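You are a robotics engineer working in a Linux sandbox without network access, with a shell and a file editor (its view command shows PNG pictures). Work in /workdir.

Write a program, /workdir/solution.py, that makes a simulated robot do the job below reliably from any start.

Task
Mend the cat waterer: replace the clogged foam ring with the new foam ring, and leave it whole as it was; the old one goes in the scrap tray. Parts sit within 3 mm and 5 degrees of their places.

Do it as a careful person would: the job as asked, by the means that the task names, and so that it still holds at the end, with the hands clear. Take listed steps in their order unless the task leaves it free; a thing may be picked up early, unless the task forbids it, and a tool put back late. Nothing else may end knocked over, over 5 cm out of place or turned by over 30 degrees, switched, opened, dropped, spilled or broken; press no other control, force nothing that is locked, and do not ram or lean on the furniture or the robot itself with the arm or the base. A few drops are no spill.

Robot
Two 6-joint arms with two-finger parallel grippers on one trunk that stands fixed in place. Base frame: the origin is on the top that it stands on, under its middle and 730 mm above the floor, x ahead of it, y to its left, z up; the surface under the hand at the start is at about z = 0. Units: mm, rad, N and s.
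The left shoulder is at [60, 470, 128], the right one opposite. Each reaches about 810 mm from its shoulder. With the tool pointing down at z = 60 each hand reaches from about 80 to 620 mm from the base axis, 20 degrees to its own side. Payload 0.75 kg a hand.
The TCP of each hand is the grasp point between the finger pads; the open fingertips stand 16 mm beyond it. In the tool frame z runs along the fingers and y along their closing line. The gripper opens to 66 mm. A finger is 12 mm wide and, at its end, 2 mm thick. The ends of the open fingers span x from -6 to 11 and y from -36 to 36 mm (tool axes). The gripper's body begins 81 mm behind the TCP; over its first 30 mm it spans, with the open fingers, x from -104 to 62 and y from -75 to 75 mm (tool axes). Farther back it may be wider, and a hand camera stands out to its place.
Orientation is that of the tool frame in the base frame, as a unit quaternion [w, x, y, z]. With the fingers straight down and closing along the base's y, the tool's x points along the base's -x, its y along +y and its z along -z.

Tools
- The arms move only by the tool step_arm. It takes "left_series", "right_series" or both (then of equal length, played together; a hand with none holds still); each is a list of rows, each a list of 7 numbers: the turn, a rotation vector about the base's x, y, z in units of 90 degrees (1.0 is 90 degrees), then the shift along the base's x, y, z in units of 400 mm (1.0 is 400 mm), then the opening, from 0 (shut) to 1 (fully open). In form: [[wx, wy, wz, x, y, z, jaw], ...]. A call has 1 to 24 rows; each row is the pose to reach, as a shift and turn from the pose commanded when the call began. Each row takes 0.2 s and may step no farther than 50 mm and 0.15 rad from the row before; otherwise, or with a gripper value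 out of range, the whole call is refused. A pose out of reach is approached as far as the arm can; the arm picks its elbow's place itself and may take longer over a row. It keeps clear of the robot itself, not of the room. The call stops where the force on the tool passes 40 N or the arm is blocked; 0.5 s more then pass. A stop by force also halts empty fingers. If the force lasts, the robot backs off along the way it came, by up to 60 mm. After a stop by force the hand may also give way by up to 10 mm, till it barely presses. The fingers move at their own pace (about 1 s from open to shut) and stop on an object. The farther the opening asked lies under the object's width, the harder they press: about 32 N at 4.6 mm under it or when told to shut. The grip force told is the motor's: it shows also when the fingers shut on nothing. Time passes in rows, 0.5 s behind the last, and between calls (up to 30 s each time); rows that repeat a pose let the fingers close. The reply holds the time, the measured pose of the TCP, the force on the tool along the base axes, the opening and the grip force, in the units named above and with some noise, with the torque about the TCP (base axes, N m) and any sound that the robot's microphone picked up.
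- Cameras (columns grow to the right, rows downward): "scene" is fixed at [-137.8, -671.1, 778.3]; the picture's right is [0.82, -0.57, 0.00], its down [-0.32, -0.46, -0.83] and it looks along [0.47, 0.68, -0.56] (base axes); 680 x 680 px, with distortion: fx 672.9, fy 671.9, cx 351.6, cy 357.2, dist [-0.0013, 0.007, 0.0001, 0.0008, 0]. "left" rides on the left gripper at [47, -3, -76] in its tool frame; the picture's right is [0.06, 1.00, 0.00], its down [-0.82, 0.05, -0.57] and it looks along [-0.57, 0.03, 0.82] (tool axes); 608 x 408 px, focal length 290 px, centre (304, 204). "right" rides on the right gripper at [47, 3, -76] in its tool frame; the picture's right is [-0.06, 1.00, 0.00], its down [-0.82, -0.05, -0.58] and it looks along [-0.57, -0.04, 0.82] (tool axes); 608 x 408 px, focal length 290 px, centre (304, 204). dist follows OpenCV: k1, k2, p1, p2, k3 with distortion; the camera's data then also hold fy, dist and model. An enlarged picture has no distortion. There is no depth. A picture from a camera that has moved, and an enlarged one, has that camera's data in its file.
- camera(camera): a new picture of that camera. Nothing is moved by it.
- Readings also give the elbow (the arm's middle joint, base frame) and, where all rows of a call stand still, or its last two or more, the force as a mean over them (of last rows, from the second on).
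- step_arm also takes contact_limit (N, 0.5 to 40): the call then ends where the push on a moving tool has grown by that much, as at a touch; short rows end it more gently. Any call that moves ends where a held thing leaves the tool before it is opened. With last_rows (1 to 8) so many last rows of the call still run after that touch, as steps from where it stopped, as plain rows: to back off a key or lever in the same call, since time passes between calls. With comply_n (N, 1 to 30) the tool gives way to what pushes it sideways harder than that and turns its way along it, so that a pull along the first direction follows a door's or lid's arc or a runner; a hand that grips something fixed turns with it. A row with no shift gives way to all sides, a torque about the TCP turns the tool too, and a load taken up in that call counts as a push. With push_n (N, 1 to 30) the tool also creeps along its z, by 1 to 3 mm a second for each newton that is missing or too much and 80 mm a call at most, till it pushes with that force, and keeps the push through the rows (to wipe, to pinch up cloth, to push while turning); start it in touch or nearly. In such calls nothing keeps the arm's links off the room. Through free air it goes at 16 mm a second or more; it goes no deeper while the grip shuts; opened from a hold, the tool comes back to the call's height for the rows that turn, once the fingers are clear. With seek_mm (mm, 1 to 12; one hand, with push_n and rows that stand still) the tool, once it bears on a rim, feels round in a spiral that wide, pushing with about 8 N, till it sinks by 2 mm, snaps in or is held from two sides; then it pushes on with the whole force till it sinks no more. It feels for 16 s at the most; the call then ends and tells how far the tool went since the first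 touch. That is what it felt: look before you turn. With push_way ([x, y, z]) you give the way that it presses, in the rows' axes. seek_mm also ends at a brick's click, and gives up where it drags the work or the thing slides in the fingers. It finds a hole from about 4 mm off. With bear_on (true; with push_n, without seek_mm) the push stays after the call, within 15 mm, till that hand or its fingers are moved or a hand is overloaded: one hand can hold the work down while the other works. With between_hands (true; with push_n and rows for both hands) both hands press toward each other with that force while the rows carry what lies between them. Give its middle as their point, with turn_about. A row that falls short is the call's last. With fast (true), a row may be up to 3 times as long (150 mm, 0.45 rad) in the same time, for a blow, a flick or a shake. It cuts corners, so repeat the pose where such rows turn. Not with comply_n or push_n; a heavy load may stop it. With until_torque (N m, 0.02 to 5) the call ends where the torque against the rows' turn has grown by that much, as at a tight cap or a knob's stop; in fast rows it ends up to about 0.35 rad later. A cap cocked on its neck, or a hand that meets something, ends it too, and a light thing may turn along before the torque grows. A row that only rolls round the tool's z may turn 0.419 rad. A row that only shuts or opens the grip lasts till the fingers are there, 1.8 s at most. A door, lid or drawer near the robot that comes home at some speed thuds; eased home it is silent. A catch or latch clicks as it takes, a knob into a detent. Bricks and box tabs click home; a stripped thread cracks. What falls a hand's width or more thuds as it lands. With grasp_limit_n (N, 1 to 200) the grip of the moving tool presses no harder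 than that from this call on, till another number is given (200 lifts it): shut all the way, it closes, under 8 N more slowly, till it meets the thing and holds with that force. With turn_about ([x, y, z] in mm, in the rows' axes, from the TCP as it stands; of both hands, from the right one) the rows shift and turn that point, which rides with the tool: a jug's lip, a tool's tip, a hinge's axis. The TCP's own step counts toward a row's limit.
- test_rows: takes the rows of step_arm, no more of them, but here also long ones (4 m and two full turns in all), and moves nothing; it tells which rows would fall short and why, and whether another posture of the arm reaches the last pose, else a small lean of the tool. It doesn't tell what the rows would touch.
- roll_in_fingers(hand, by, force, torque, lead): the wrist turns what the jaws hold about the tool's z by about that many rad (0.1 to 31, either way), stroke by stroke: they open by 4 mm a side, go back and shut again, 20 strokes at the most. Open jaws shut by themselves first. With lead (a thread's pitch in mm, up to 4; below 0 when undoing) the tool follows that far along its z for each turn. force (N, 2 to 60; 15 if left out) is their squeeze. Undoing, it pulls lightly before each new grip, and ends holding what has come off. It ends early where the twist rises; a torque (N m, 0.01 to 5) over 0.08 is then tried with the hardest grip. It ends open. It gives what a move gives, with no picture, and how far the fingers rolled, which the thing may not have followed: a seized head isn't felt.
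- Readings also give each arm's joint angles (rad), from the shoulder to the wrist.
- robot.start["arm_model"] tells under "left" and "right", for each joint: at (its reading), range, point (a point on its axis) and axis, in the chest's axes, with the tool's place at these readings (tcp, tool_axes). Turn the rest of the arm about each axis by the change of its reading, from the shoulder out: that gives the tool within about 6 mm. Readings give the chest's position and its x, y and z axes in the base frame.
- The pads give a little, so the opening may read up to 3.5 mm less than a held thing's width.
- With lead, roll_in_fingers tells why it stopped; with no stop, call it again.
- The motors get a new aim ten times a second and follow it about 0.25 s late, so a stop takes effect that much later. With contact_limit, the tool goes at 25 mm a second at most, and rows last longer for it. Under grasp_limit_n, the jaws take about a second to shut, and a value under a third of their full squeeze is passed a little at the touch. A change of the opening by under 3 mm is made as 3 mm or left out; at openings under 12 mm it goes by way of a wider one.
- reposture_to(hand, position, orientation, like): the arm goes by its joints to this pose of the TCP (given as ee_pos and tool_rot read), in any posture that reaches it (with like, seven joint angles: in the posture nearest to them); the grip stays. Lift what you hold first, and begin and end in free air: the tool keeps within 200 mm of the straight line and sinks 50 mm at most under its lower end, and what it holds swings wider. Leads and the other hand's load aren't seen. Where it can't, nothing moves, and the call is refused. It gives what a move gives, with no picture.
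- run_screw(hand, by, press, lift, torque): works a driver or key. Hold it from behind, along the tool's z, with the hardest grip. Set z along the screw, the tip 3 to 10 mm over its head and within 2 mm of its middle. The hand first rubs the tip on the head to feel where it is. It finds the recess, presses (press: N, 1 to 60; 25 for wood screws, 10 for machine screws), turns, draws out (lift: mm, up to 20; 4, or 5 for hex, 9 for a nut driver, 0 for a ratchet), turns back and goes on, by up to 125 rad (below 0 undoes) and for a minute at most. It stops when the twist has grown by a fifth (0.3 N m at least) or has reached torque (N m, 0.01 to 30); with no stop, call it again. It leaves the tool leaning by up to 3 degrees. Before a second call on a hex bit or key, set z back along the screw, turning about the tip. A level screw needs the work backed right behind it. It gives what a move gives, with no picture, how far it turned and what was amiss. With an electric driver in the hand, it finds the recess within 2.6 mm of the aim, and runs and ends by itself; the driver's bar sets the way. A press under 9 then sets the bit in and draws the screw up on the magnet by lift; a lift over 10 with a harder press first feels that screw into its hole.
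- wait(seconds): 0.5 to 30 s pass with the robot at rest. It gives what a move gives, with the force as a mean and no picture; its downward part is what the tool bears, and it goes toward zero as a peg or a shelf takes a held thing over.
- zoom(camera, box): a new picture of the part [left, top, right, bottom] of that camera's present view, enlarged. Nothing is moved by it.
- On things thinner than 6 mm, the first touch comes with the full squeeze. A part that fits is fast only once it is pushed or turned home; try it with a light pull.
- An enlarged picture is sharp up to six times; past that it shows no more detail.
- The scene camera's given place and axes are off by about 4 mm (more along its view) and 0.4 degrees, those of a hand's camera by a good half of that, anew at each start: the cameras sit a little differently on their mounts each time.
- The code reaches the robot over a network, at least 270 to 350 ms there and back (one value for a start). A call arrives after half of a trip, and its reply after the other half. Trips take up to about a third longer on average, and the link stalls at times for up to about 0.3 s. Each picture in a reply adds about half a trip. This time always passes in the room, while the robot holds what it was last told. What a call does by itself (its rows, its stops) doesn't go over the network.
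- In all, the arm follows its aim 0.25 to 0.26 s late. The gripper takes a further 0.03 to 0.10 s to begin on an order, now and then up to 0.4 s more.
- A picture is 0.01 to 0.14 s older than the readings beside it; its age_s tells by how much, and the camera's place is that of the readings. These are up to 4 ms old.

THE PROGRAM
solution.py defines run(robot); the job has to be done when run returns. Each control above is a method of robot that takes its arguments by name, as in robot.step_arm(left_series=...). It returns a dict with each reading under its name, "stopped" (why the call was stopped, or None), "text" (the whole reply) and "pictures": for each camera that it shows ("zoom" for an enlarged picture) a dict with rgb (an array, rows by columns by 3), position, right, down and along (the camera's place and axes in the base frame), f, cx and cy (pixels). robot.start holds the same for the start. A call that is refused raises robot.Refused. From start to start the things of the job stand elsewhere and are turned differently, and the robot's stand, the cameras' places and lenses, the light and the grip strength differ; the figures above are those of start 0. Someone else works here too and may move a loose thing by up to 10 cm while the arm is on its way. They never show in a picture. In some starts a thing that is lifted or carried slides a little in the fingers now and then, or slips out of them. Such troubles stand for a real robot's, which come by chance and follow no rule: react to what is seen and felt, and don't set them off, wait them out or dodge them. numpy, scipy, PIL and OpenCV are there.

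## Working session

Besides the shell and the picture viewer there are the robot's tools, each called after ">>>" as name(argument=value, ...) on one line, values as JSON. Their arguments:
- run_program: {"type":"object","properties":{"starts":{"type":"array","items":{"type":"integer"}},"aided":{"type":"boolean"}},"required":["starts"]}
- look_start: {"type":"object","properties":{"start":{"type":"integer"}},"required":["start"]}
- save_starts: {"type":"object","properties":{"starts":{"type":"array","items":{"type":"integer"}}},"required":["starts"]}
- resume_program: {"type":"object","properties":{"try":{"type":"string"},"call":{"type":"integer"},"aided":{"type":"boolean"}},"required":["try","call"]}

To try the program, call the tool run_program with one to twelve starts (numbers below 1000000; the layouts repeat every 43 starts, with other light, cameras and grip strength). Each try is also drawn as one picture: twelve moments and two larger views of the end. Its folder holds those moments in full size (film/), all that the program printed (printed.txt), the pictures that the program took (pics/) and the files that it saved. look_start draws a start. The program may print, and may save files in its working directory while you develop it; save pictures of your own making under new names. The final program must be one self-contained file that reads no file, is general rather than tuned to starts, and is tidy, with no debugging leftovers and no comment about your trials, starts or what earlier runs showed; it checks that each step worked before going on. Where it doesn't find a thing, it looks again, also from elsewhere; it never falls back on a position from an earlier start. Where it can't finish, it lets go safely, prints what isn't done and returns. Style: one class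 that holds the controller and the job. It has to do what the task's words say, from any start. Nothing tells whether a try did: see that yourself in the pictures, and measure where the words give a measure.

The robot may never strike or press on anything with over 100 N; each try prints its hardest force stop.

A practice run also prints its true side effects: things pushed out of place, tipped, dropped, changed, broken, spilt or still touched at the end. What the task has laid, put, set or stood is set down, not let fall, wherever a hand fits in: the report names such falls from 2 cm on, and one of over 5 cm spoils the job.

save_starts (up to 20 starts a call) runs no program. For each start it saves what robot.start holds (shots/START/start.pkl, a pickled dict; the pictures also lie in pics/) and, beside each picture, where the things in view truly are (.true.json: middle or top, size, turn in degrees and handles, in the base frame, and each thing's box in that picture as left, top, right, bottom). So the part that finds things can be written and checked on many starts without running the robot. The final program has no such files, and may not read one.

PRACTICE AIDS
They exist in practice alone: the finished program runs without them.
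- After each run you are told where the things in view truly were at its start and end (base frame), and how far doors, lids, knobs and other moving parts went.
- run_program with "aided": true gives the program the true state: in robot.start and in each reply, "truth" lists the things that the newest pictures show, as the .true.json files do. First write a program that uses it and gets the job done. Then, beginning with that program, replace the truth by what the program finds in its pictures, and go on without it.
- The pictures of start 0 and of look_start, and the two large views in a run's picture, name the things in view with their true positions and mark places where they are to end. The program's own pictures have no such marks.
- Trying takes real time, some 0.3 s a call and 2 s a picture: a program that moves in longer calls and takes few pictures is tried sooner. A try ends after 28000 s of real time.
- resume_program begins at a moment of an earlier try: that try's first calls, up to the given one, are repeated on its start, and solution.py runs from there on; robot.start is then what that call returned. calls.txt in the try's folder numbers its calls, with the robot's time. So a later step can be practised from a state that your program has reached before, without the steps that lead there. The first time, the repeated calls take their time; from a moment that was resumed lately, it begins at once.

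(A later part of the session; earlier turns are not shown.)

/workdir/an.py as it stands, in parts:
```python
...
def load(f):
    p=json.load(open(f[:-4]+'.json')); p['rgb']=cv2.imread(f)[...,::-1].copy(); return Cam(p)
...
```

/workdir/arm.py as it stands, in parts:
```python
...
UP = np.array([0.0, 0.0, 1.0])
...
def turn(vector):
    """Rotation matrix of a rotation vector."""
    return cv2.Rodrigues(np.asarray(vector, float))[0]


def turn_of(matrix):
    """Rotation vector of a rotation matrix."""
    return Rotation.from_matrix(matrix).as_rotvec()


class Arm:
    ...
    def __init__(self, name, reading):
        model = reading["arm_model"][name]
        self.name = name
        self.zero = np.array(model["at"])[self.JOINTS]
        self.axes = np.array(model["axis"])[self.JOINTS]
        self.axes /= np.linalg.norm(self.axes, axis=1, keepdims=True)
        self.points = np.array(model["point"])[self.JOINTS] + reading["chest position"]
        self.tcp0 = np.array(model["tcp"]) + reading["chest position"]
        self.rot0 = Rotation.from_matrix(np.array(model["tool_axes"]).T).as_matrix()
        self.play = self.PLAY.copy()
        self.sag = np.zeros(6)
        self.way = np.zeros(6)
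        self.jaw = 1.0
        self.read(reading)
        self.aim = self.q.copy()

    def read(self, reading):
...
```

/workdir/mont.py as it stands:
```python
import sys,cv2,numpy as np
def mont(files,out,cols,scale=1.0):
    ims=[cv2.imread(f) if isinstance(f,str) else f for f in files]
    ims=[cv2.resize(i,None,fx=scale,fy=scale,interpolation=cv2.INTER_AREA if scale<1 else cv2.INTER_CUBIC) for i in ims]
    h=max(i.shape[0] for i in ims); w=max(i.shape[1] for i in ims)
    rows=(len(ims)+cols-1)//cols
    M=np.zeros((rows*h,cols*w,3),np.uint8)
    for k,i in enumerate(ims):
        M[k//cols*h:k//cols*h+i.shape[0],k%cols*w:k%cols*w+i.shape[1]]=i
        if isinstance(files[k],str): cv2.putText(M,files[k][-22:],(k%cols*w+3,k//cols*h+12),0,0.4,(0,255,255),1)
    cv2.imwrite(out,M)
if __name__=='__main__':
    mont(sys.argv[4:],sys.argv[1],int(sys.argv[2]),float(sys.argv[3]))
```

View /workdir/m.png

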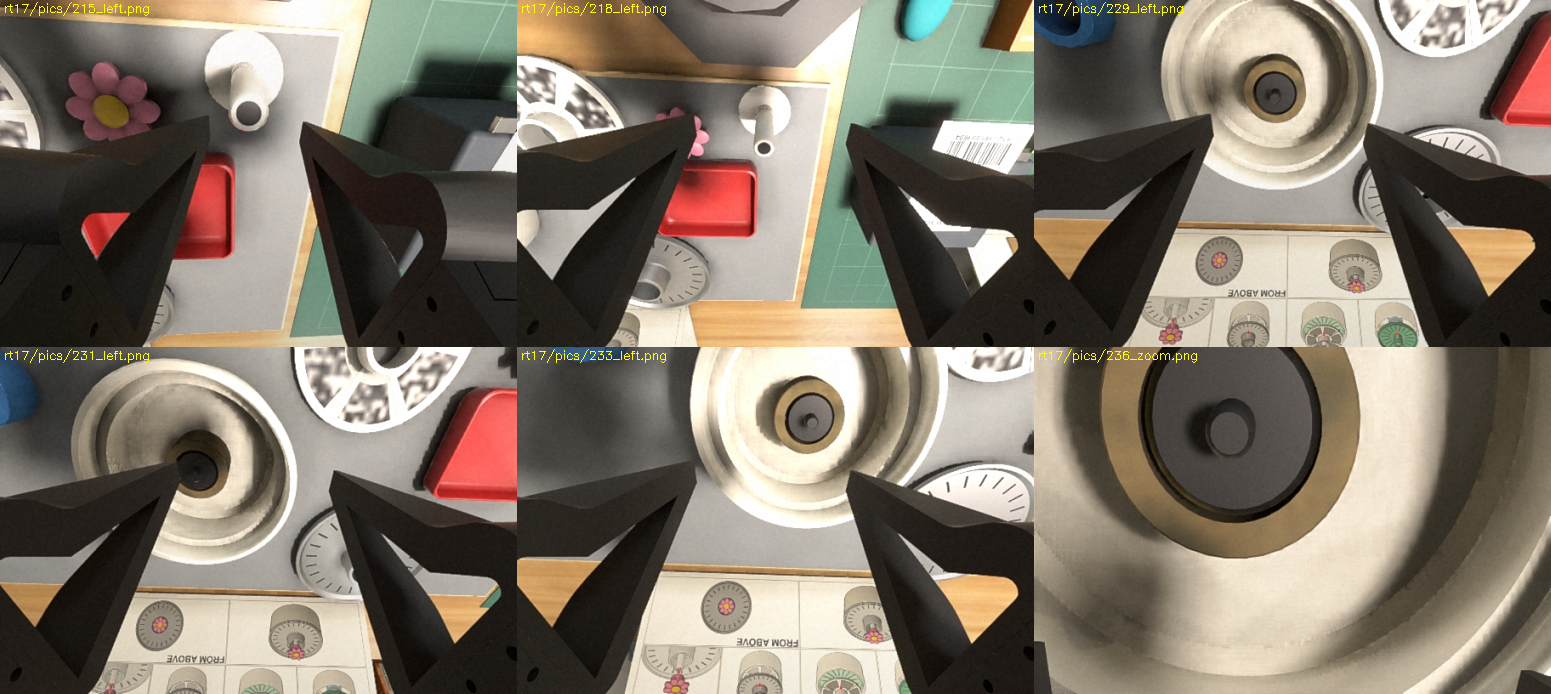

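```bash
cd /workdir; cat > vis.py <<'E'


class View:
    """A picture together with the place and axes of its camera."""

    def __init__(self, picture):
        self.rgb = np.ascontiguousarray(picture["rgb"], np.uint8)
        self.pos = np.array(picture["position"], float)
        self.axes = Rotation.from_matrix(np.array([picture["right"], picture["down"], picture["along"]]).T).as_matrix()
        self.f = float(picture["f"])
        self.centre = np.array([picture["cx"], picture["cy"]]) - 0.5
        self.size = np.array(self.rgb.shape[1::-1])
        self.free = np.ones(self.rgb.shape[:2], np.float32)
        self.slopes = {}

    def project(self, points):
        local = (points - self.pos) @ self.axes
        return local[..., :2] / np.maximum(local[..., 2:], 1.0) * self.f + self.centre

    def on_level(self, pixels, z):
        """Where the rays through these pixels meet the height z."""
        flat = (np.asarray(pixels, float) - self.centre) / self.f
        rays = flat @ self.axes[:, :2].T + self.axes[:, 2]
        return self.pos + rays * (z - self.pos[2]) / np.minimum(rays[..., 2:], -1e-3)

    def sample(self, image, pixels):
        """Values of an image at these pixels; zero outside it."""
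        flat = np.clip(pixels, -9, 9999).reshape(-1, 2).astype(np.float32)
        padded = np.resize(flat, (len(flat) // 1000 + 1, 1000, 2))
        values = cv2.remap(image, padded, None, cv2.INTER_LINEAR)
        return values.reshape(-1, *image.shape[2:])[:len(flat)].reshape(*pixels.shape[:-1], *image.shape[2:])

    def edge(self, pixels, normals, blur):
        """Strength of the change of colour across these normals."""
        if blur not in self.slopes:
            smooth = cv2.GaussianBlur(np.log(self.rgb.astype(np.float32) + 30), (0, 0), blur)
            dx, dy = (cv2.Sobel(smooth, -1, i, 1 - i, scale=blur / 8) for i in (1, 0))
            self.slopes[blur] = np.dstack([(dx * dx).mean(2), (dx * dy).mean(2), (dy * dy).mean(2)]) * self.free[..., None]
        tensor, nx, ny = self.sample(self.slopes[blur], pixels), normals[..., 0], normals[..., 1]
        across = tensor[..., 0] * nx * nx + 2 * tensor[..., 1] * nx * ny + tensor[..., 2] * ny * ny
        along = tensor[..., 0] + tensor[..., 2] - across
        return np.sqrt(np.maximum(across - 2 * along, 0))


class Shape:
    """A round thing: circles (r, z), rings of solid (r0, r1, z0, z1), plain walls (r, z0, z1) and
    rows of radial strips (count, r0, r1, z, width); z counts from its foot."""

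    def __init__(self, circles=(), solids=(), walls=(), strips=()):
        self.circles, self.solids, self.walls, self.strips = list(circles), list(solids), list(walls), list(strips)

    def __add__(self, other):
        return Shape(self.circles + other.circles, self.solids + other.solids,
                     self.walls + other.walls, self.strips + other.strips)

    def raised(self, h):
        return Shape([(r, z + h) for r, z in self.circles], [(a, b, z0 + h, z1 + h) for a, b, z0, z1 in self.solids],
                     [(r, z0 + h, z1 + h) for r, z0, z1 in self.walls],
                     [(n, a, b, z + h, w) for n, a, b, z, w in self.strips])

    def hidden(self, points, eye):
        """Which points the thing's own body hides from the eye."""
        ray, out = eye - points, np.zeros(len(points), bool)
        rise = np.where(np.abs(ray[:, 2]) < 1e-6, 1e-6, ray[:, 2])
        nearest = -(points[:, :2] * ray[:, :2]).sum(1) / ((ray[:, :2] ** 2).sum(1) + 1e-9)
        for r0, r1, z0, z1 in self.solids:
            ends = np.sort((np.array([[z0 + 0.6], [z1 - 0.6]]) - points[:, 2]) / rise, axis=0).clip(0, 1)
            a, b, c = (np.linalg.norm(points[:, :2] + ray[:, :2] * s[:, None], axis=1)
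                       for s in (*ends, nearest.clip(*ends)))
            out |= (ends[1] > ends[0]) & (c < r1 - 0.3) & (np.maximum(a, b) > r0 + 0.3)
        return out

    def outline(self, eye, strips=False):
        """Points on the edges that the eye sees, their directions, and the number of each one's edge."""
        points, ways = [], []
        for r, z in self.circles:
            a = np.linspace(0, 2 * np.pi, int(np.clip(2.4 * r, 30, 150)), endpoint=False)
            points.append(np.c_[r * np.cos(a), r * np.sin(a), 0 * a + z])
            ways.append(np.c_[-np.sin(a), np.cos(a), 0 * a])
        for r, z0, z1 in self.walls:
            z = np.tile(np.arange(z0 + 1, z1 - 1, 2.0), 2)
            side = np.arccos(min(1, r / max(np.hypot(*eye[:2]), 1e-6)))
            a = np.arctan2(eye[1], eye[0]) + np.repeat([side, -side], len(z) // 2)
            keep = slice(len(z) if side > 0.5 else 0)
            points.append(np.c_[r * np.cos(a), r * np.sin(a), z][keep])
            ways.append(np.tile(UP, (len(z), 1))[keep])
        for count, r0, r1, z, width in self.strips if strips else ():
            a, r, s = (g.ravel() for g in np.meshgrid(np.arange(count) * 2 * np.pi / count,
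                                                      np.linspace(r0, r1, 5)[1:-1], [-width / 2, width / 2]))
            points.append(np.c_[r * np.cos(a) - s * np.sin(a), r * np.sin(a) + s * np.cos(a), 0 * a + z])
            ways.append(np.c_[np.cos(a), np.sin(a), 0 * a])
        group = np.repeat(np.arange(len(points)), [len(p) for p in points])
        points, ways = np.vstack(points), np.vstack(ways)
        seen = ~self.hidden(points, eye)
        return points[seen], ways[seen], group[seen]
E
cat > geo.py <<'E'
exec(open('arm.py').read()); exec(open('vis.py').read())
import json,pickle,glob
from scipy.optimize import least_squares
np.set_printoptions(precision=2,suppress=True,linewidth=200)
def loadv(f):
    p=json.load(open(f[:-4]+'.json')); p['rgb']=cv2.imread(f)[...,::-1].copy(); return View(p)
def img_edges(v,shape,R,t,strips=False):
    P,W,g=shape.outline(R.T@(v.pos-t),strips); X=P@R.T+t; uv=v.project(X); d=v.project(X+W@R.T*0.1)-uv
    n=np.c_[-d[:,1],d[:,0]]/np.linalg.norm(d,axis=1,keepdims=True)
    k=(uv>2).all(1)&(uv<v.size-3).all(1)
    return P[k],uv[k],n[k],g[k]
def score(v,shape,R,t,blur):
    P,uv,n,g=img_edges(v,shape,R,t); e=v.edge(uv,n,blur); return (e/(e+0.03)).sum()
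def search(v,shape,R,t,span=30,step=1.5,blur=1.5,dz=(0,)):
    P,W,g=shape.outline(R.T@(v.pos-t)); X=P@R.T+t; uv=v.project(X); d=v.project(X+W@R.T*0.1)-uv
    n=np.c_[-d[:,1],d[:,0]]/np.linalg.norm(d,axis=1,keepdims=True)
    a=np.arange(-span,span+.1,step); G=np.stack(np.meshgrid(a,a,dz),-1).reshape(-1,3)
    e=v.edge(v.project(X+G[:,None]),n,blur); s=(e/(e+0.03)).sum(1); return t+G[s.argmax()]
def match(v,shape,R,t,rng,strips=False,blur=0.8):
    P,uv,n,g=img_edges(v,shape,R,t,strips); s=np.arange(-rng-.5,rng+.6,.5)
    e=v.edge(uv[:,None]+n[:,None]*s[:,None],n[:,None],blur)
    pk=(e[:,1:-1]>=e[:,:-2])&(e[:,1:-1]>e[:,2:]); q=e[:,1:-1]/(e[:,1:-1]+0.02)*pk*np.exp(-(s[1:-1]/rng)**2)
    i=q.argmax(1)+1; r=np.arange(len(i)); a,b,c=e[r,i-1],e[r,i],e[r,i+1]
    off=s[i]+0.25*(a-c)/np.minimum(a-2*b+c,-1e-9); ok=(q.max(1)>0)&(b>0.008)
    return P[ok],(uv+n*off[:,None])[ok],n[ok],g[ok],(b/(b+0.02))[ok]
def fit(v,shape,R,t,rngs=(6,4,3,2,1.5),strips=False):
    for rng in rngs:
        P,uv,n,g,w=match(v,shape,R,t,rng,strips)
        f=lambda x:np.r_[w*((v.project(P@(turn(x[3:])@R).T+t+x[:3])-uv)*n).sum(1),x[3:]*[5,5,20]]
        o=least_squares(f,np.zeros(6),loss='cauchy',f_scale=rng/5,x_scale=[1,1,1,.01,.01,.01],max_nfev=10); R=turn(o.x[3:])@R; t=t+o.x[:3]
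    return R,t,np.median(np.abs(o.fun)),len(P)
def draw(v,shape,R,t,k=2,strips=False):
    im=cv2.resize(v.rgb[...,::-1],None,fx=k,fy=k,interpolation=cv2.INTER_CUBIC)
    for p in img_edges(v,shape,R,t,strips)[1]: cv2.circle(im,tuple(int(x) for x in ((p+.5)*k-.5)*16),16,(0,0,255),-1,cv2.LINE_AA,4)
    return im
def rzmap(views,zr=(0,150),rmax=90,res=0.25):
    r=np.arange(2,rmax,res); z=np.arange(*zr,res*2); a=np.linspace(0,2*np.pi,72,endpoint=False)
    M=0
    for v,R,t in views:
        out=[]
        for zz in z:
            P=np.stack([r[:,None]*np.cos(a),r[:,None]*np.sin(a),zz+0*r[:,None]*a],-1); X=P@R.T+t; uv=v.project(X)
            d=v.project(X+np.c_[-np.sin(a),np.cos(a),0*a]@R.T*.1)-uv; n=d[...,::-1]*[-1,1]/np.linalg.norm(d,axis=-1,keepdims=True)
            e=v.edge(uv,n,0.8); out.append((e/(e+0.03)).mean(1))
        M=M+np.array(out)
    return r,z,M/len(views)
def peaks(views,n=14,**kw):
    from scipy.ndimage import maximum_filter,uniform_filter
    r,z,M=rzmap(views,**kw); S=M-uniform_filter(M,(25,17)); k=(S==maximum_filter(S,(11,7)))
    i,j=np.nonzero(k); o=np.argsort(-S[i,j])[:n]
    return ' '.join('(%.2f,%.1f):%.2f'%(r[j[q]],z[i[q]],M[i[q],j[q]]) for q in sorted(o,key=lambda q:-r[j[q]]))
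E
cat > g1.py <<'E'
exec(open('geo.py').read())
from mont import mont
E=turn(np.radians([-1.9,2.3,0]))
def go(files,shape,C,name):
    V=[];ims=[]
    for f in files:
        v=loadv('runs/'+f+'.png'); t=np.array([*C,0.]); piv=v.pos+v.axes[:,2]*89; t=piv+E@(t-piv)
        t=search(v,shape,E,t,span=12,step=1,dz=np.arange(-8,9,2)); R,t,res,n=fit(v,shape,E,t); V.append((v,R,t))
        print(f,np.degrees(turn_of(R)),piv+R.T@(t-piv),'%.2f'%res,n); ims.append(draw(v,shape,R,t,1))
    print(name,peaks(V)); return ims
basin=Shape([(85,79)]); top=Shape([(4.5,131)])
ims=go(['008_start17/pics/%s'%x for x in ('100_left','101_zoom','105_left')],basin+top,(358,151),'carbon')[:2]
ims+=go(['008_start17/pics/%s'%x for x in ('128_left','129_zoom','134_left')],basin+top,(358,151),'tray')[:1]
ims+=go(['008_start17/pics/%s'%x for x in ('156_left','157_zoom')]+['012_start17/pics/172_left'],basin+top,(358,151),'riser')[:1]
ims+=go(['008_start17/pics/%s'%x for x in ('069_left','070_zoom','074_left')],Shape([(86,83)])+top,(358,151),'steel')[:2]
mont(ims,'m.png',3,0.85)
E
python3 g1.py
```

```text
008_start17/pics/100_left [-2.31  2.98  0.01] [360.12 150.87  -4.64] 0.18 152
008_start17/pics/101_zoom [-2.24  2.82  0.13] [359.98 150.5   -5.35] 0.24 121
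008_start17/pics/105_left [-2.19  2.53  0.24] [360.41 148.89  -5.13] 0.09 98
carbon (85.25,78.5):0.54 (72.50,71.0):0.70 (72.25,65.0):0.69 (70.25,68.5):0.69 (63.50,67.0):0.45 (31.00,66.0):0.45 (21.50,86.5):0.53 (17.50,87.5):0.65 (14.75,95.0):0.48 (8.50,99.5):0.41 (8.50,107.0):0.36 (8.25,93.0):0.41 (7.75,136.5):0.40 (5.00,131.5):0.89
008_start17/pics/128_left [-2.23  2.98 -0.08] [359.78 150.8   -4.21] 0.17 157
008_start17/pics/129_zoom [-2.2   2.88  0.12] [359.85 150.38  -4.91] 0.26 124
008_start17/pics/134_left [-2.17  2.55  0.17] [360.25 148.76  -5.1 ] 0.18 99
tray (84.75,79.5):0.51 (77.50,89.0):0.36 (76.00,72.0):0.50 (72.00,71.0):0.54 (72.00,63.0):0.53 (68.75,67.5):0.46 (12.00,101.5):0.35 (11.25,122.0):0.29 (8.50,126.0):0.39 (8.50,107.0):0.32 (8.25,93.0):0.42 (8.25,97.0):0.42 (5.75,149.0):0.36 (5.00,131.5):0.88
008_start17/pics/156_left [-2.27  2.99 -0.3 ] [359.52 151.31  -4.16] 0.16 167
008_start17/pics/157_zoom [-2.32  2.77 -0.22] [359.34 151.28  -5.1 ] 0.21 120
012_start17/pics/172_left [-2.32  3.04 -0.03] [359.79 150.99  -4.  ] 0.14 156
riser (85.00,79.0):0.64 (78.75,87.0):0.46 (78.00,60.0):0.54 (76.00,91.0):0.47 (70.50,20.5):0.48 (70.25,59.0):0.53 (68.50,25.5):0.47 (63.75,17.0):0.38 (25.75,51.5):0.62 (8.50,128.5):0.48 (8.50,124.5):0.45 (8.50,53.0):0.33 (4.50,131.5):0.90 (2.50,35.0):0.30
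008_start17/pics/069_left [-2.6   2.34  0.06] [361.09 151.44  -7.79] 0.12 149
008_start17/pics/070_zoom [-2.26  2.34  0.02] [360.86 150.56  -7.55] 0.13 118
008_start17/pics/074_left [-2.54  2.04  0.17] [359.8  149.07  -4.75] 0.10 97
steel (89.75,84.0):0.38 (86.00,83.0):0.45 (85.75,73.0):0.35 (82.00,78.0):0.48 (29.75,77.5):0.47 (28.25,103.0):0.47 (26.25,106.5):0.59 (22.50,107.0):0.69 (17.00,88.5):0.61 (14.75,93.5):0.59 (8.75,92.5):0.38 (8.75,128.0):0.51 (8.50,105.5):0.45 (4.75,131.5):0.90
```

View /workdir/m.png

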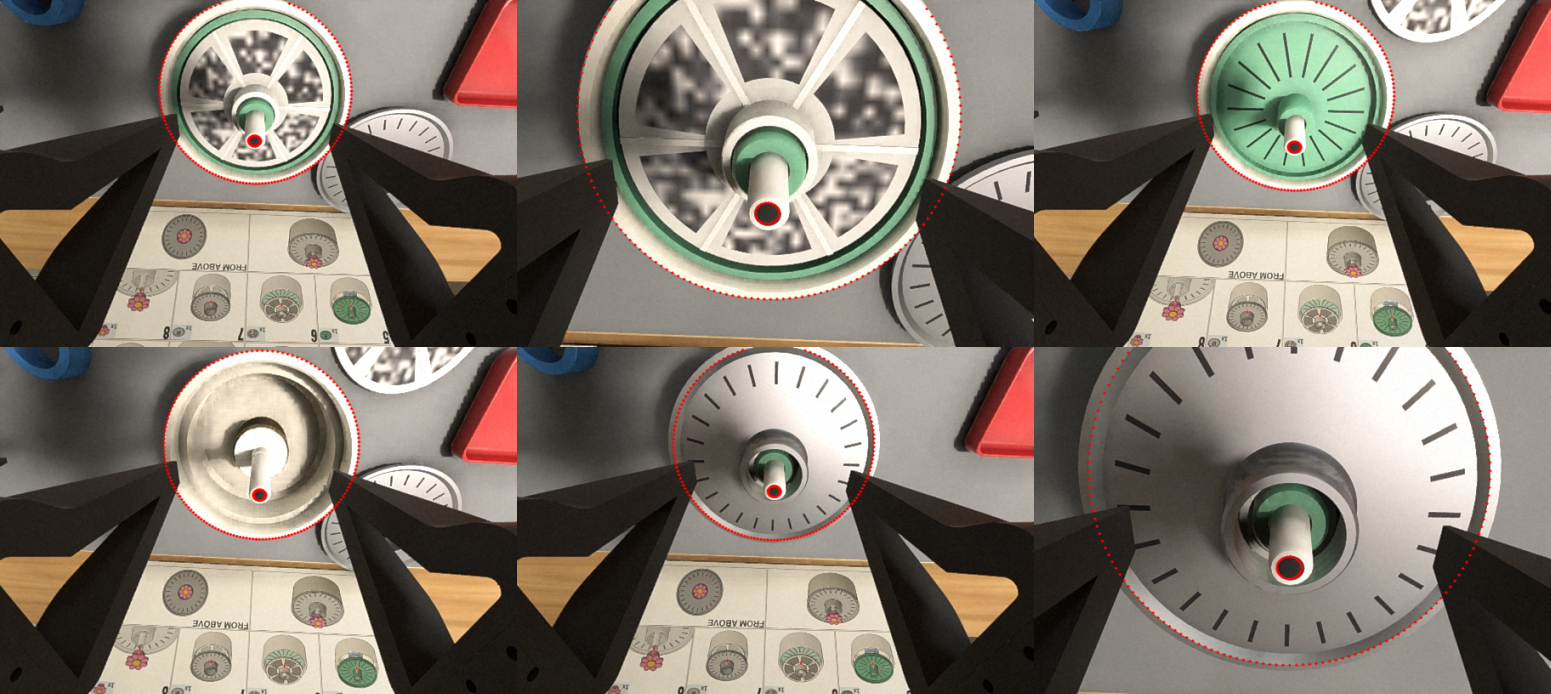

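```bash
cd /workdir; python3 - <<'E'
s=open('vis.py').read()
s=s.replace("""            smooth = cv2.GaussianBlur(np.log(self.rgb.astype(np.float32) + 30), (0, 0), blur)
            dx, dy = (cv2.Sobel(smooth, -1, i, 1 - i, scale=blur / 8) for i in (1, 0))
            self.slopes[blur] = np.dstack([(dx * dx).mean(2), (dx * dy).mean(2), (dy * dy).mean(2)]) * self.free[..., None]
""","""            smooth = cv2.GaussianBlur(self.rgb.astype(np.float32), (0, 0), blur)
            dx, dy = (cv2.Sobel(smooth, -1, i, 1 - i, scale=blur / 8) for i in (1, 0))
            gain = self.free / (cv2.GaussianBlur(smooth.mean(2), (0, 0), 8) + 30) ** 2
            self.slopes[blur] = np.dstack([(dx * dx).mean(2), (dx * dy).mean(2), (dy * dy).mean(2)]) * gain[..., None]
""")
open('vis.py','w').write(s)
E
cat > g2.py <<'E'
exec(open('geo.py').read())
from mont import mont
E=turn(np.radians([-2.2,2.8,0]))
def go(files,shape,C,name,z0=0,span=12,**kw):
    V=[];ims=[]
    for f in files:
        v=loadv('runs/'+f+'.png'); t=np.array([*C,z0-3.]); piv=v.pos+v.axes[:,2]*89; t=piv+E@(t-piv)
        t=search(v,shape,E,t,span=span,step=1,dz=np.arange(-4,5,2)); R,t,res,n=fit(v,shape,E,t,rngs=(4,3,2,1.5)); V.append((v,R,t))
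        print(f,np.degrees(turn_of(R)),piv+R.T@(t-piv),'%.2f'%res,n); ims.append(draw(v,shape,R,t,1))
    print(name,peaks(V,**kw)); return ims
P8='008_start17/pics/'
basin=Shape([(85,79)]); top=Shape([(4.5,131)])
steel=Shape([(86,85),(82.3,85),(21.7,109),(25.5,109)])
ims=go([P8+x for x in ('069_left','070_zoom','074_left','078_left')]+['007_start17/pics/044_zoom'],steel+top,(358,151),'steel',zr=(70,135),n=16)[1:2]
ims+=go([P8+x for x in ('095_left','097_left')],steel,(458,325),'steel park',-64,zr=(70,115),n=12)[:1]
ims+=go([P8+x for x in ('124_left','126_left')],Shape([(68,69),(20.5,91),(16.5,91)]),(233,271),'carbon park',-54,zr=(60,100),n=10)[:1]
ims+=go([P8+x for x in ('151_left','154_left')],Shape([(76.5,71),(72,71),(15,95),(8.5,95)]),(91,201),'tray park',-59,span=20,zr=(55,100),n=10)[:1]
ims+=go(['013_start17/pics/'+x for x in ('229_left','231_left','233_left','235_left')],Shape([(85,79),(28,47),(70,59)]),(333,130),'ring',zr=(5,90),n=16)[2:3]
ims+=go(['013_start17/pics/'+x for x in ('236_zoom',)],Shape([(85,79),(28,47),(70,59),(18,47),(4,63)]),(333,130),'ring',zr=(30,70),rmax=32,n=8)
mont(ims,'m.png',3,0.85)
E
python3 g2.py
```

```text
008_start17/pics/069_left [-2.55  2.31 -0.08] [356.81 151.    -0.45] 0.24 352
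008_start17/pics/070_zoom [-2.45  2.25 -0.27] [356.61 150.88  -0.44] 0.28 306
008_start17/pics/074_left [-2.57  2.21 -0.25] [358.1  148.86  -0.97] 0.25 253
008_start17/pics/078_left [-2.89  1.94 -0.11] [357.93 148.91  -1.08] 0.30 239
007_start17/pics/044_zoom [-2.25  2.08 -0.01] [356.65 150.33  -0.97] 0.27 302
steel (86.25,85.0):0.37 (81.75,85.5):0.42 (78.25,80.5):0.45 (28.75,83.5):0.43 (28.50,80.5):0.43 (27.00,104.5):0.44 (25.00,108.0):0.57 (24.25,103.0):0.42 (21.50,108.0):0.62 (20.25,90.5):0.41 (16.50,91.0):0.53 (14.25,95.0):0.57 (8.50,94.5):0.35 (8.25,106.5):0.43 (8.00,128.5):0.49 (4.75,131.0):0.89
008_start17/pics/095_left [-2.91  2.6  -0.27] [460.1  322.85 -67.68] 0.30 228
008_start17/pics/097_left [-3.03  0.8   0.16] [457.66 323.08 -65.57] 0.29 333
steel park (86.75,84.5):0.43 (81.25,94.5):0.38 (78.25,80.5):0.42 (75.00,87.5):0.30 (28.50,83.5):0.51 (27.00,70.5):0.54 (25.25,109.0):0.66 (24.75,103.0):0.56 (21.50,108.5):0.75 (20.75,84.5):0.60 (18.25,91.0):0.54 (13.75,100.5):0.32
008_start17/pics/124_left [-2.27  1.67 -0.02] [231.98 267.95 -55.24] 0.21 172
008_start17/pics/126_left [-2.2   2.08 -0.06] [228.69 269.8  -54.23] 0.14 229
carbon park (74.75,60.0):0.29 (67.75,69.5):0.66 (61.25,68.5):0.45 (29.25,71.5):0.54 (29.00,64.5):0.51 (24.25,82.5):0.46 (20.25,90.5):0.61 (16.25,91.0):0.84 (15.75,66.5):0.48 (12.50,75.0):0.48
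008_start17/pics/151_left [-1.11  2.6   0.08] [ 88.57 200.09 -62.34] 0.26 229
008_start17/pics/154_left [-0.44  3.51  0.35] [ 88.5  202.67 -61.94] 0.17 351
tray park (76.50,71.5):0.59 (72.00,71.0):0.62 (72.00,63.0):0.54 (29.75,64.0):0.26 (16.00,64.0):0.34 (14.50,95.5):0.63 (11.50,85.0):0.47 (9.00,95.5):0.84 (5.25,84.0):0.45 (2.75,77.5):0.39
013_start17/pics/229_left [-2.18  2.1  -0.09] [332.76 128.96  -5.55] 0.23 276
013_start17/pics/231_left [-2.89  2.32 -0.02] [334.99 130.48  -5.24] 0.23 298
013_start17/pics/233_left [-1.15  3.5   0.43] [335.48 125.8   -5.47] 0.32 240
013_start17/pics/235_left [-1.24  3.15  0.06] [336.42 124.52  -5.12] 0.19 201
ring (85.25,78.5):0.47 (79.75,79.0):0.31 (78.00,60.0):0.38 (70.50,20.5):0.41 (70.00,59.5):0.41 (64.50,15.0):0.29 (28.00,17.0):0.52 (27.75,48.0):0.68 (20.00,48.5):0.80 (18.00,53.5):0.74 (16.75,47.5):0.68 (8.50,78.5):0.38 (6.00,51.5):0.38 (4.75,46.5):0.43 (3.75,57.5):0.48 (3.25,43.0):0.40
013_start17/pics/236_zoom [-2.48  1.23 -0.96] [332.36 126.3   -2.46] 0.31 89
ring (27.75,47.0):0.47 (19.75,40.5):0.51 (19.25,50.0):0.63 (17.50,58.5):0.55 (17.50,45.5):0.49 (5.50,50.0):0.52 (4.50,57.0):0.51 (4.25,61.5):0.56
```

View /workdir/m.png

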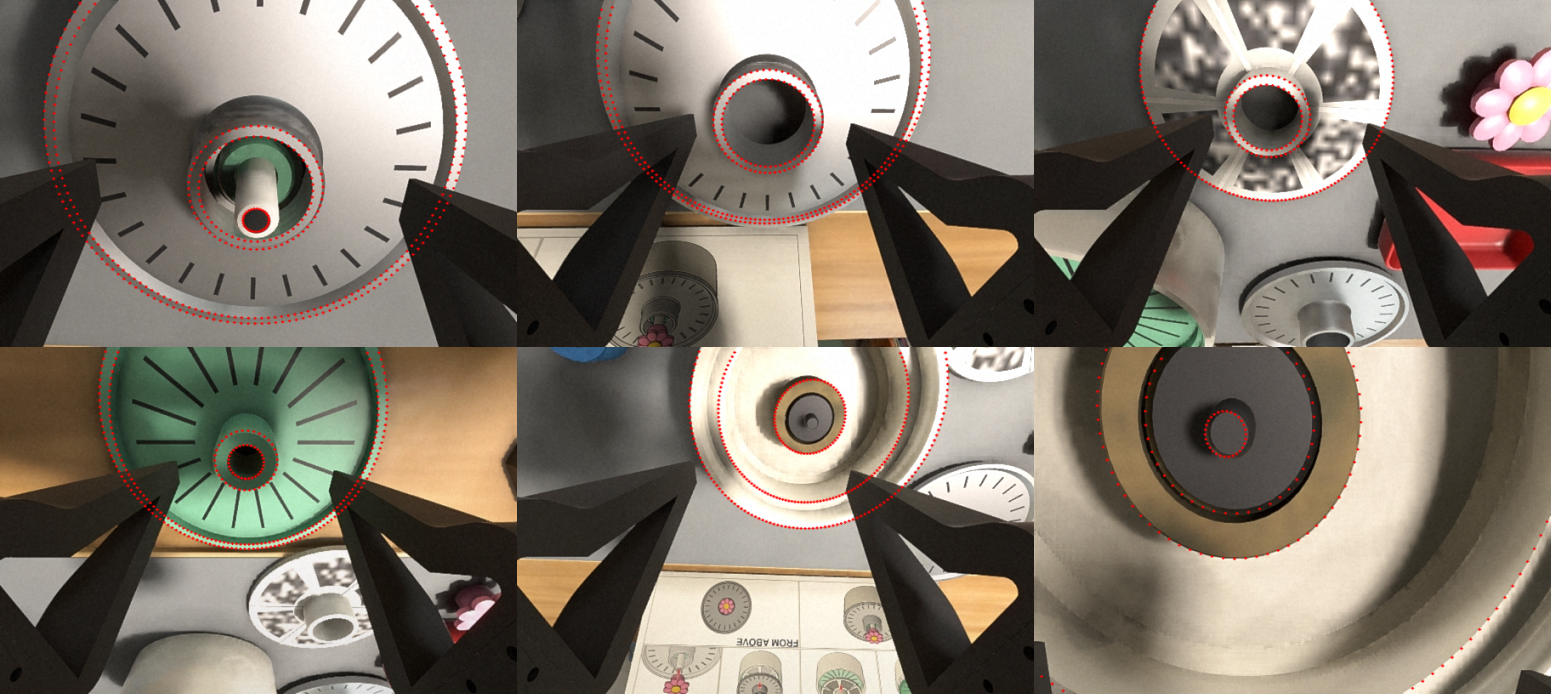

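```bash
cd /workdir && ls && wc -l *.py && cat arm.py && cat devlib2.py
```

```text
an.py
arm.py
devlib.py
devlib2.py
exp.py
explib.py
fr.py
g1.py
g2.py
geo.py
m.png
mont.py
pics
runs
shots
solution.py
start0
summ.py
vis.py
   61 an.py
  114 arm.py
   44 devlib.py
   51 devlib2.py
   24 exp.py
   27 explib.py
   16 fr.py
   16 g1.py
   20 g2.py
   51 geo.py
   13 mont.py
  189 solution.py
   12 summ.py
   96 vis.py
  734 total
import numpy as np
import cv2
from scipy.spatial.transform import Rotation

UP = np.array([0.0, 0.0, 1.0])
TOOL_DOWN = np.diag([-1.0, 1.0, -1.0])


def turn(vector):
    """Rotation matrix of a rotation vector."""
    return cv2.Rodrigues(np.asarray(vector, float))[0]


def turn_of(matrix):
    """Rotation vector of a rotation matrix."""
    return Rotation.from_matrix(matrix).as_rotvec()


class Arm:
    """Kinematics and friction state of one arm. It plans rows; it moves nothing."""

    JOINTS = [0, 1, 3, 4, 5, 6]
    PLAY = np.array([4.0, 19.0, 9.5, 5.5, 5.5, 5.0]) * 1e-3   # half the dead band of each joint
    STILL = np.array([0.6, 1.2, 1.2, 1.5, 1.2, 2.5]) * 1e-3   # smaller joint moves are left out

    def __init__(self, name, reading):
        model = reading["arm_model"][name]
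        self.name = name
        self.zero = np.array(model["at"])[self.JOINTS]
        self.axes = np.array(model["axis"])[self.JOINTS]
        self.axes /= np.linalg.norm(self.axes, axis=1, keepdims=True)
        self.points = np.array(model["point"])[self.JOINTS] + reading["chest position"]
        self.tcp0 = np.array(model["tcp"]) + reading["chest position"]
        self.rot0 = Rotation.from_matrix(np.array(model["tool_axes"]).T).as_matrix()
        self.play = self.PLAY.copy()
        self.sag = np.zeros(6)
        self.way = np.zeros(6)
        self.jaw = 1.0
        self.read(reading)
        self.aim = self.q.copy()

    def read(self, reading):
        w, x, y, z = reading[self.name + "_tool_rot"]
        self.pos = np.array(reading[self.name + "_ee_pos"], float)
        self.rot = Rotation.from_quat([x, y, z, w]).as_matrix()
        self.force = np.array(reading[self.name + "_force"], float)
        self.torque = np.array(reading[self.name + "_ft_torque"], float)
        self.gap = reading[self.name + "_finger_gap"]
        self.grip = reading[self.name + "_grip_force"]
        self.q = self.solve(self.pos, self.rot, np.array(reading[self.name + "_joint angles"])[self.JOINTS])

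    def forward(self, q):
        """Tool position, tool axes and Jacobian at the joint angles q."""
        rot, shift, axes, points = np.eye(3), np.zeros(3), [], []
        for axis, point, angle in zip(self.axes, self.points, q - self.zero):
            axes.append(rot @ axis)
            points.append(rot @ point + shift)
            step = turn(axes[-1] * angle)
            rot, shift = step @ rot, step @ (shift - points[-1]) + points[-1]
        pos = rot @ self.tcp0 + shift
        return pos, rot @ self.rot0, np.c_[np.cross(axes, pos - np.array(points)), axes].T

    def solve(self, pos, rot, q):
        """Joint angles near q that put the tool at this pose, or as near as they get."""
        weight = np.array([1, 1, 1, 200, 200, 200.0])
        for _ in range(30):
            p, r, jac = self.forward(q)
            miss, jac = weight * np.r_[pos - p, turn_of(rot @ r.T)], weight[:, None] * jac
            if np.abs(miss).max() < 0.01:
                break
            step = np.linalg.solve(jac.T @ jac + 25 * np.eye(6), jac.T @ miss)
            q = q + step / max(1, np.abs(step).max() / 0.3)
        return q

    def plan(self, poses, load=None):
        """Joint aims that lead the tool through these poses in spite of the friction."""
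        q, lag, aims = self.q, self.aim - self.q - self.sag, []
        held, way = self.q.copy(), np.zeros(6)
        for pos, rot in poses:
            q = self.solve(pos, rot, q)
            moves = np.abs(q - held) > self.STILL
            way = np.where(moves, np.sign(q - held), way)
            held = np.where(moves | (way * (q - held) > 0), q, held)
            lag = np.where(way != 0, way * self.play, np.clip(lag, -0.5 * self.play, 0.5 * self.play))
            aims.append(held + self.sag + lag)
        self.planned = way
        return aims

    def rows(self, aims, jaw):
        """Rows of step_arm for these joint aims."""
        p0, r0, _ = self.forward(self.aim)
        out = []
        for aim in aims:
            p, r, _ = self.forward(aim)
            out.append([*(turn_of(r @ r0.T) / (np.pi / 2)), *((p - p0) / 400), jaw])
        return [[float(v) for v in row] for row in out]

    def learn(self, before):
        """Updates the middle and the width of each dead band after a move through free air."""
        lag, moved = self.aim - self.q, self.q - before
        short = np.abs(moved).max() < 0.12
        for j in range(6):
            way = self.planned[j]
            slid = way != 0 and (abs(moved[j]) > 0.0015 or not short)
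            edge = self.sag[j] + way * self.play[j]
            if slid or way * (lag[j] - edge) > 0:
                if short and way * self.way[j] < 0:
                    self.play[j] = np.clip(self.play[j] + 0.3 * way * (lag[j] - edge),
                                           0.4 * self.PLAY[j], 3 * self.PLAY[j])
                self.sag[j] = lag[j] - way * self.play[j]
            if slid:
                self.way[j] = way
            elif not short:
                self.way[j] = 0
import pickle,time
np.set_printoptions(precision=1,suppress=True,linewidth=200)
def Rz(d): return turn(np.radians([0,0,d]))
def Ry(d): return turn(np.radians([0,d,0]))
def Rx(d): return turn(np.radians([d,0,0]))
DOWN=TOOL_DOWN
MODEL={'left': {'at': [0.62256, -0.24208, 0.0, 1.47637, -0.00087, 1.91515, 0.62169], 'range': [[-3.05433, 3.05433], [-1.81514, 1.22173], [0.0, 0.0], [0.03491, 3.10669], [-3.05433, 3.05433], [-1.8326, 2.19911], [-3.05433, 3.05433]], 'point': [[60.0, 470.0, -48.0], [60.0, 470.0, 0.0], [60.0, 470.0, 0.0], [48.5, 478.2, 305.6], [201.9, 368.2, 371.6], [278.6, 313.1, 404.7], [278.0, 313.7, 299.9]], 'axis': [[0.0, 0.0, -1.0], [0.5831, 0.8124, 0.0], [0.0, 0.0, 0.0], [0.5831, 0.8124, 0.0], [-0.7668, 0.5503, -0.3303], [0.5828, 0.8126, 0.0009], [0.0057, -0.0052, 1.0]], 'slides': [False, False, False, False, False, False, False], 'tcp': [277.5, 314.2, 204.9], 'tool_axes': [[-1.0, -0.0003, 0.0049], [-0.0003, 1.0, 0.0052], [-0.0049, 0.0052, -1.0]]}, 'right': {'at': [-0.0014, -0.33667, 0.0, 1.5879, 0.0007, 1.90101, 0.00157], 'range': [[-3.05433, 3.05433], [-1.81514, 1.22173], [0.0, 0.0], [0.03491, 3.10669], [-3.05433, 3.05433], [-1.8326, 2.19911], [-3.05433, 3.05433]], 'point': [[60.0, -470.0, -48.0], [60.0, -470.0, 0.0], [60.0, -470.0, 0.0], [17.1, -469.9, 302.9], [207.0, -470.2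, 365.7], [301.9, -470.3, 397.1], [300.8, -470.2, 292.4]], 'axis': [[0.0, 0.0, 1.0], [0.0013, 1.0, 0.0], [0.0, 0.0, 0.0], [0.0013, 1.0, 0.0], [0.9494, -0.0013, 0.3142], [0.0011, 1.0, 0.0007], [-0.0107, 0.0007, -0.9999]], 'slides': [False, False, False, False, False, False, False], 'tcp': [299.9, -470.2, 197.4], 'tool_axes': [[-0.9999, 0.0035, 0.0099], [0.0035, 1.0, 0.0007], [-0.0099, 0.0007, -1.0]]}}
class D:
    def __init__(s,robot):
        s.r=robot; st=dict(robot.start); st.setdefault('arm_model',MODEL)
        if 'left_ee_pos' not in st: st.update(robot.wait(seconds=0.5))
        s.last=st; s.log=[]; s.keep('start',st); s.L=Arm('left',st); s.R=Arm('right',st); s.n=0
    def keep(s,tag,r):
        if 'left_ee_pos' in r: s.last=r
        s.log.append((tag,{**{k:v for k,v in s.last.items() if k not in('pictures','truth')},**r}))
    def save(s): pickle.dump(s.log,open('log.pkl','wb'))
    def show(s,a,tag='',R=DOWN):
        r=s.last
        print(tag,'p',a.pos,'rot',np.degrees(turn_of(a.rot@R.T)),'F',a.force,'T',[float(x) for x in a.torque],'gap',a.gap,a.grip,(r['stopped'] or '')[:70], [l for l in r['text'].split('\n') if not l.startswith(('left_','right_','time','chest','left joints','right joints','stopped'))] or '')
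    def send(s,a,aims,jaw=None,learn=True,**kw):
        if jaw is not None: a.jaw=jaw
        before=a.q.copy(); rows=a.rows(aims,a.jaw)
        r=s.r.step_arm(**{a.name+'_series':rows},**kw); s.keep('step',r); s.n+=1
        a.aim=aims[-1].copy(); s.L.read(r); s.R.read(r)
        if r['stopped']: a.aim=a.q.copy()
        elif learn: a.learn(before)
        return r
    def move(s,a,p,R=None,step=20,hold=0,**kw):
        p=np.array(p,float); R=a.rot if R is None else R; w=turn_of(R@a.rot.T)
        n=int(min(24-hold,max(1,np.ceil(np.linalg.norm(p-a.pos)/step),np.ceil(np.linalg.norm(w)/0.08))))
        aims=a.plan([(a.pos+(p-a.pos)*f,turn(w*f)@a.rot) for f in np.arange(1,n+1)/n])
        return s.send(a,aims+[aims[-1]]*hold,**kw)
    def settle(s,a,p,R,tol=0.6,it=5,verbose=False,**kw):
        for i in range(it):
            r=s.move(a,p,R,**kw); e=a.pos-p; w=np.degrees(turn_of(a.rot@R.T))
            if verbose: print('   ',e,w,end='')
            if r['stopped'] or (np.linalg.norm(e[:2])<tol and abs(e[2])<2*tol and np.linalg.norm(w[:2])<tol*.7): break
        if verbose: print()
        return r
    def grip(s,a,jaw,**kw):
        return s.send(a,[a.aim]*2,jaw=jaw,learn=False,**kw)
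    def cam(s,c,tag='cam'):
        r=s.r.camera(camera=c); s.keep(tag,r); return r
    def zoom(s,c,box,tag='zoom'):
        r=s.r.zoom(camera=c,box=[int(b) for b in box]); s.keep(tag,r); return r
    def tr(d,*names,c='left'):
        d.cam(c); print('     ',[(t['name'],t.get('centre'),t.get('yaw'),t.get('tilt')) for t in d.log[-1][1]['truth'] if any(n in t['name'] for n in names)])
K=np.array([180,180,300,75,75,30.])
def push(d,a,F,n=4,hold=2,**kw):
    dq=a.forward(a.q)[2].T@np.r_[np.array(F)/1000,0,0,0]/K
    return d.send(a,[a.aim+dq*f for f in list(np.arange(1,n+1)/n)+[1]*hold],learn=False,**kw)
```

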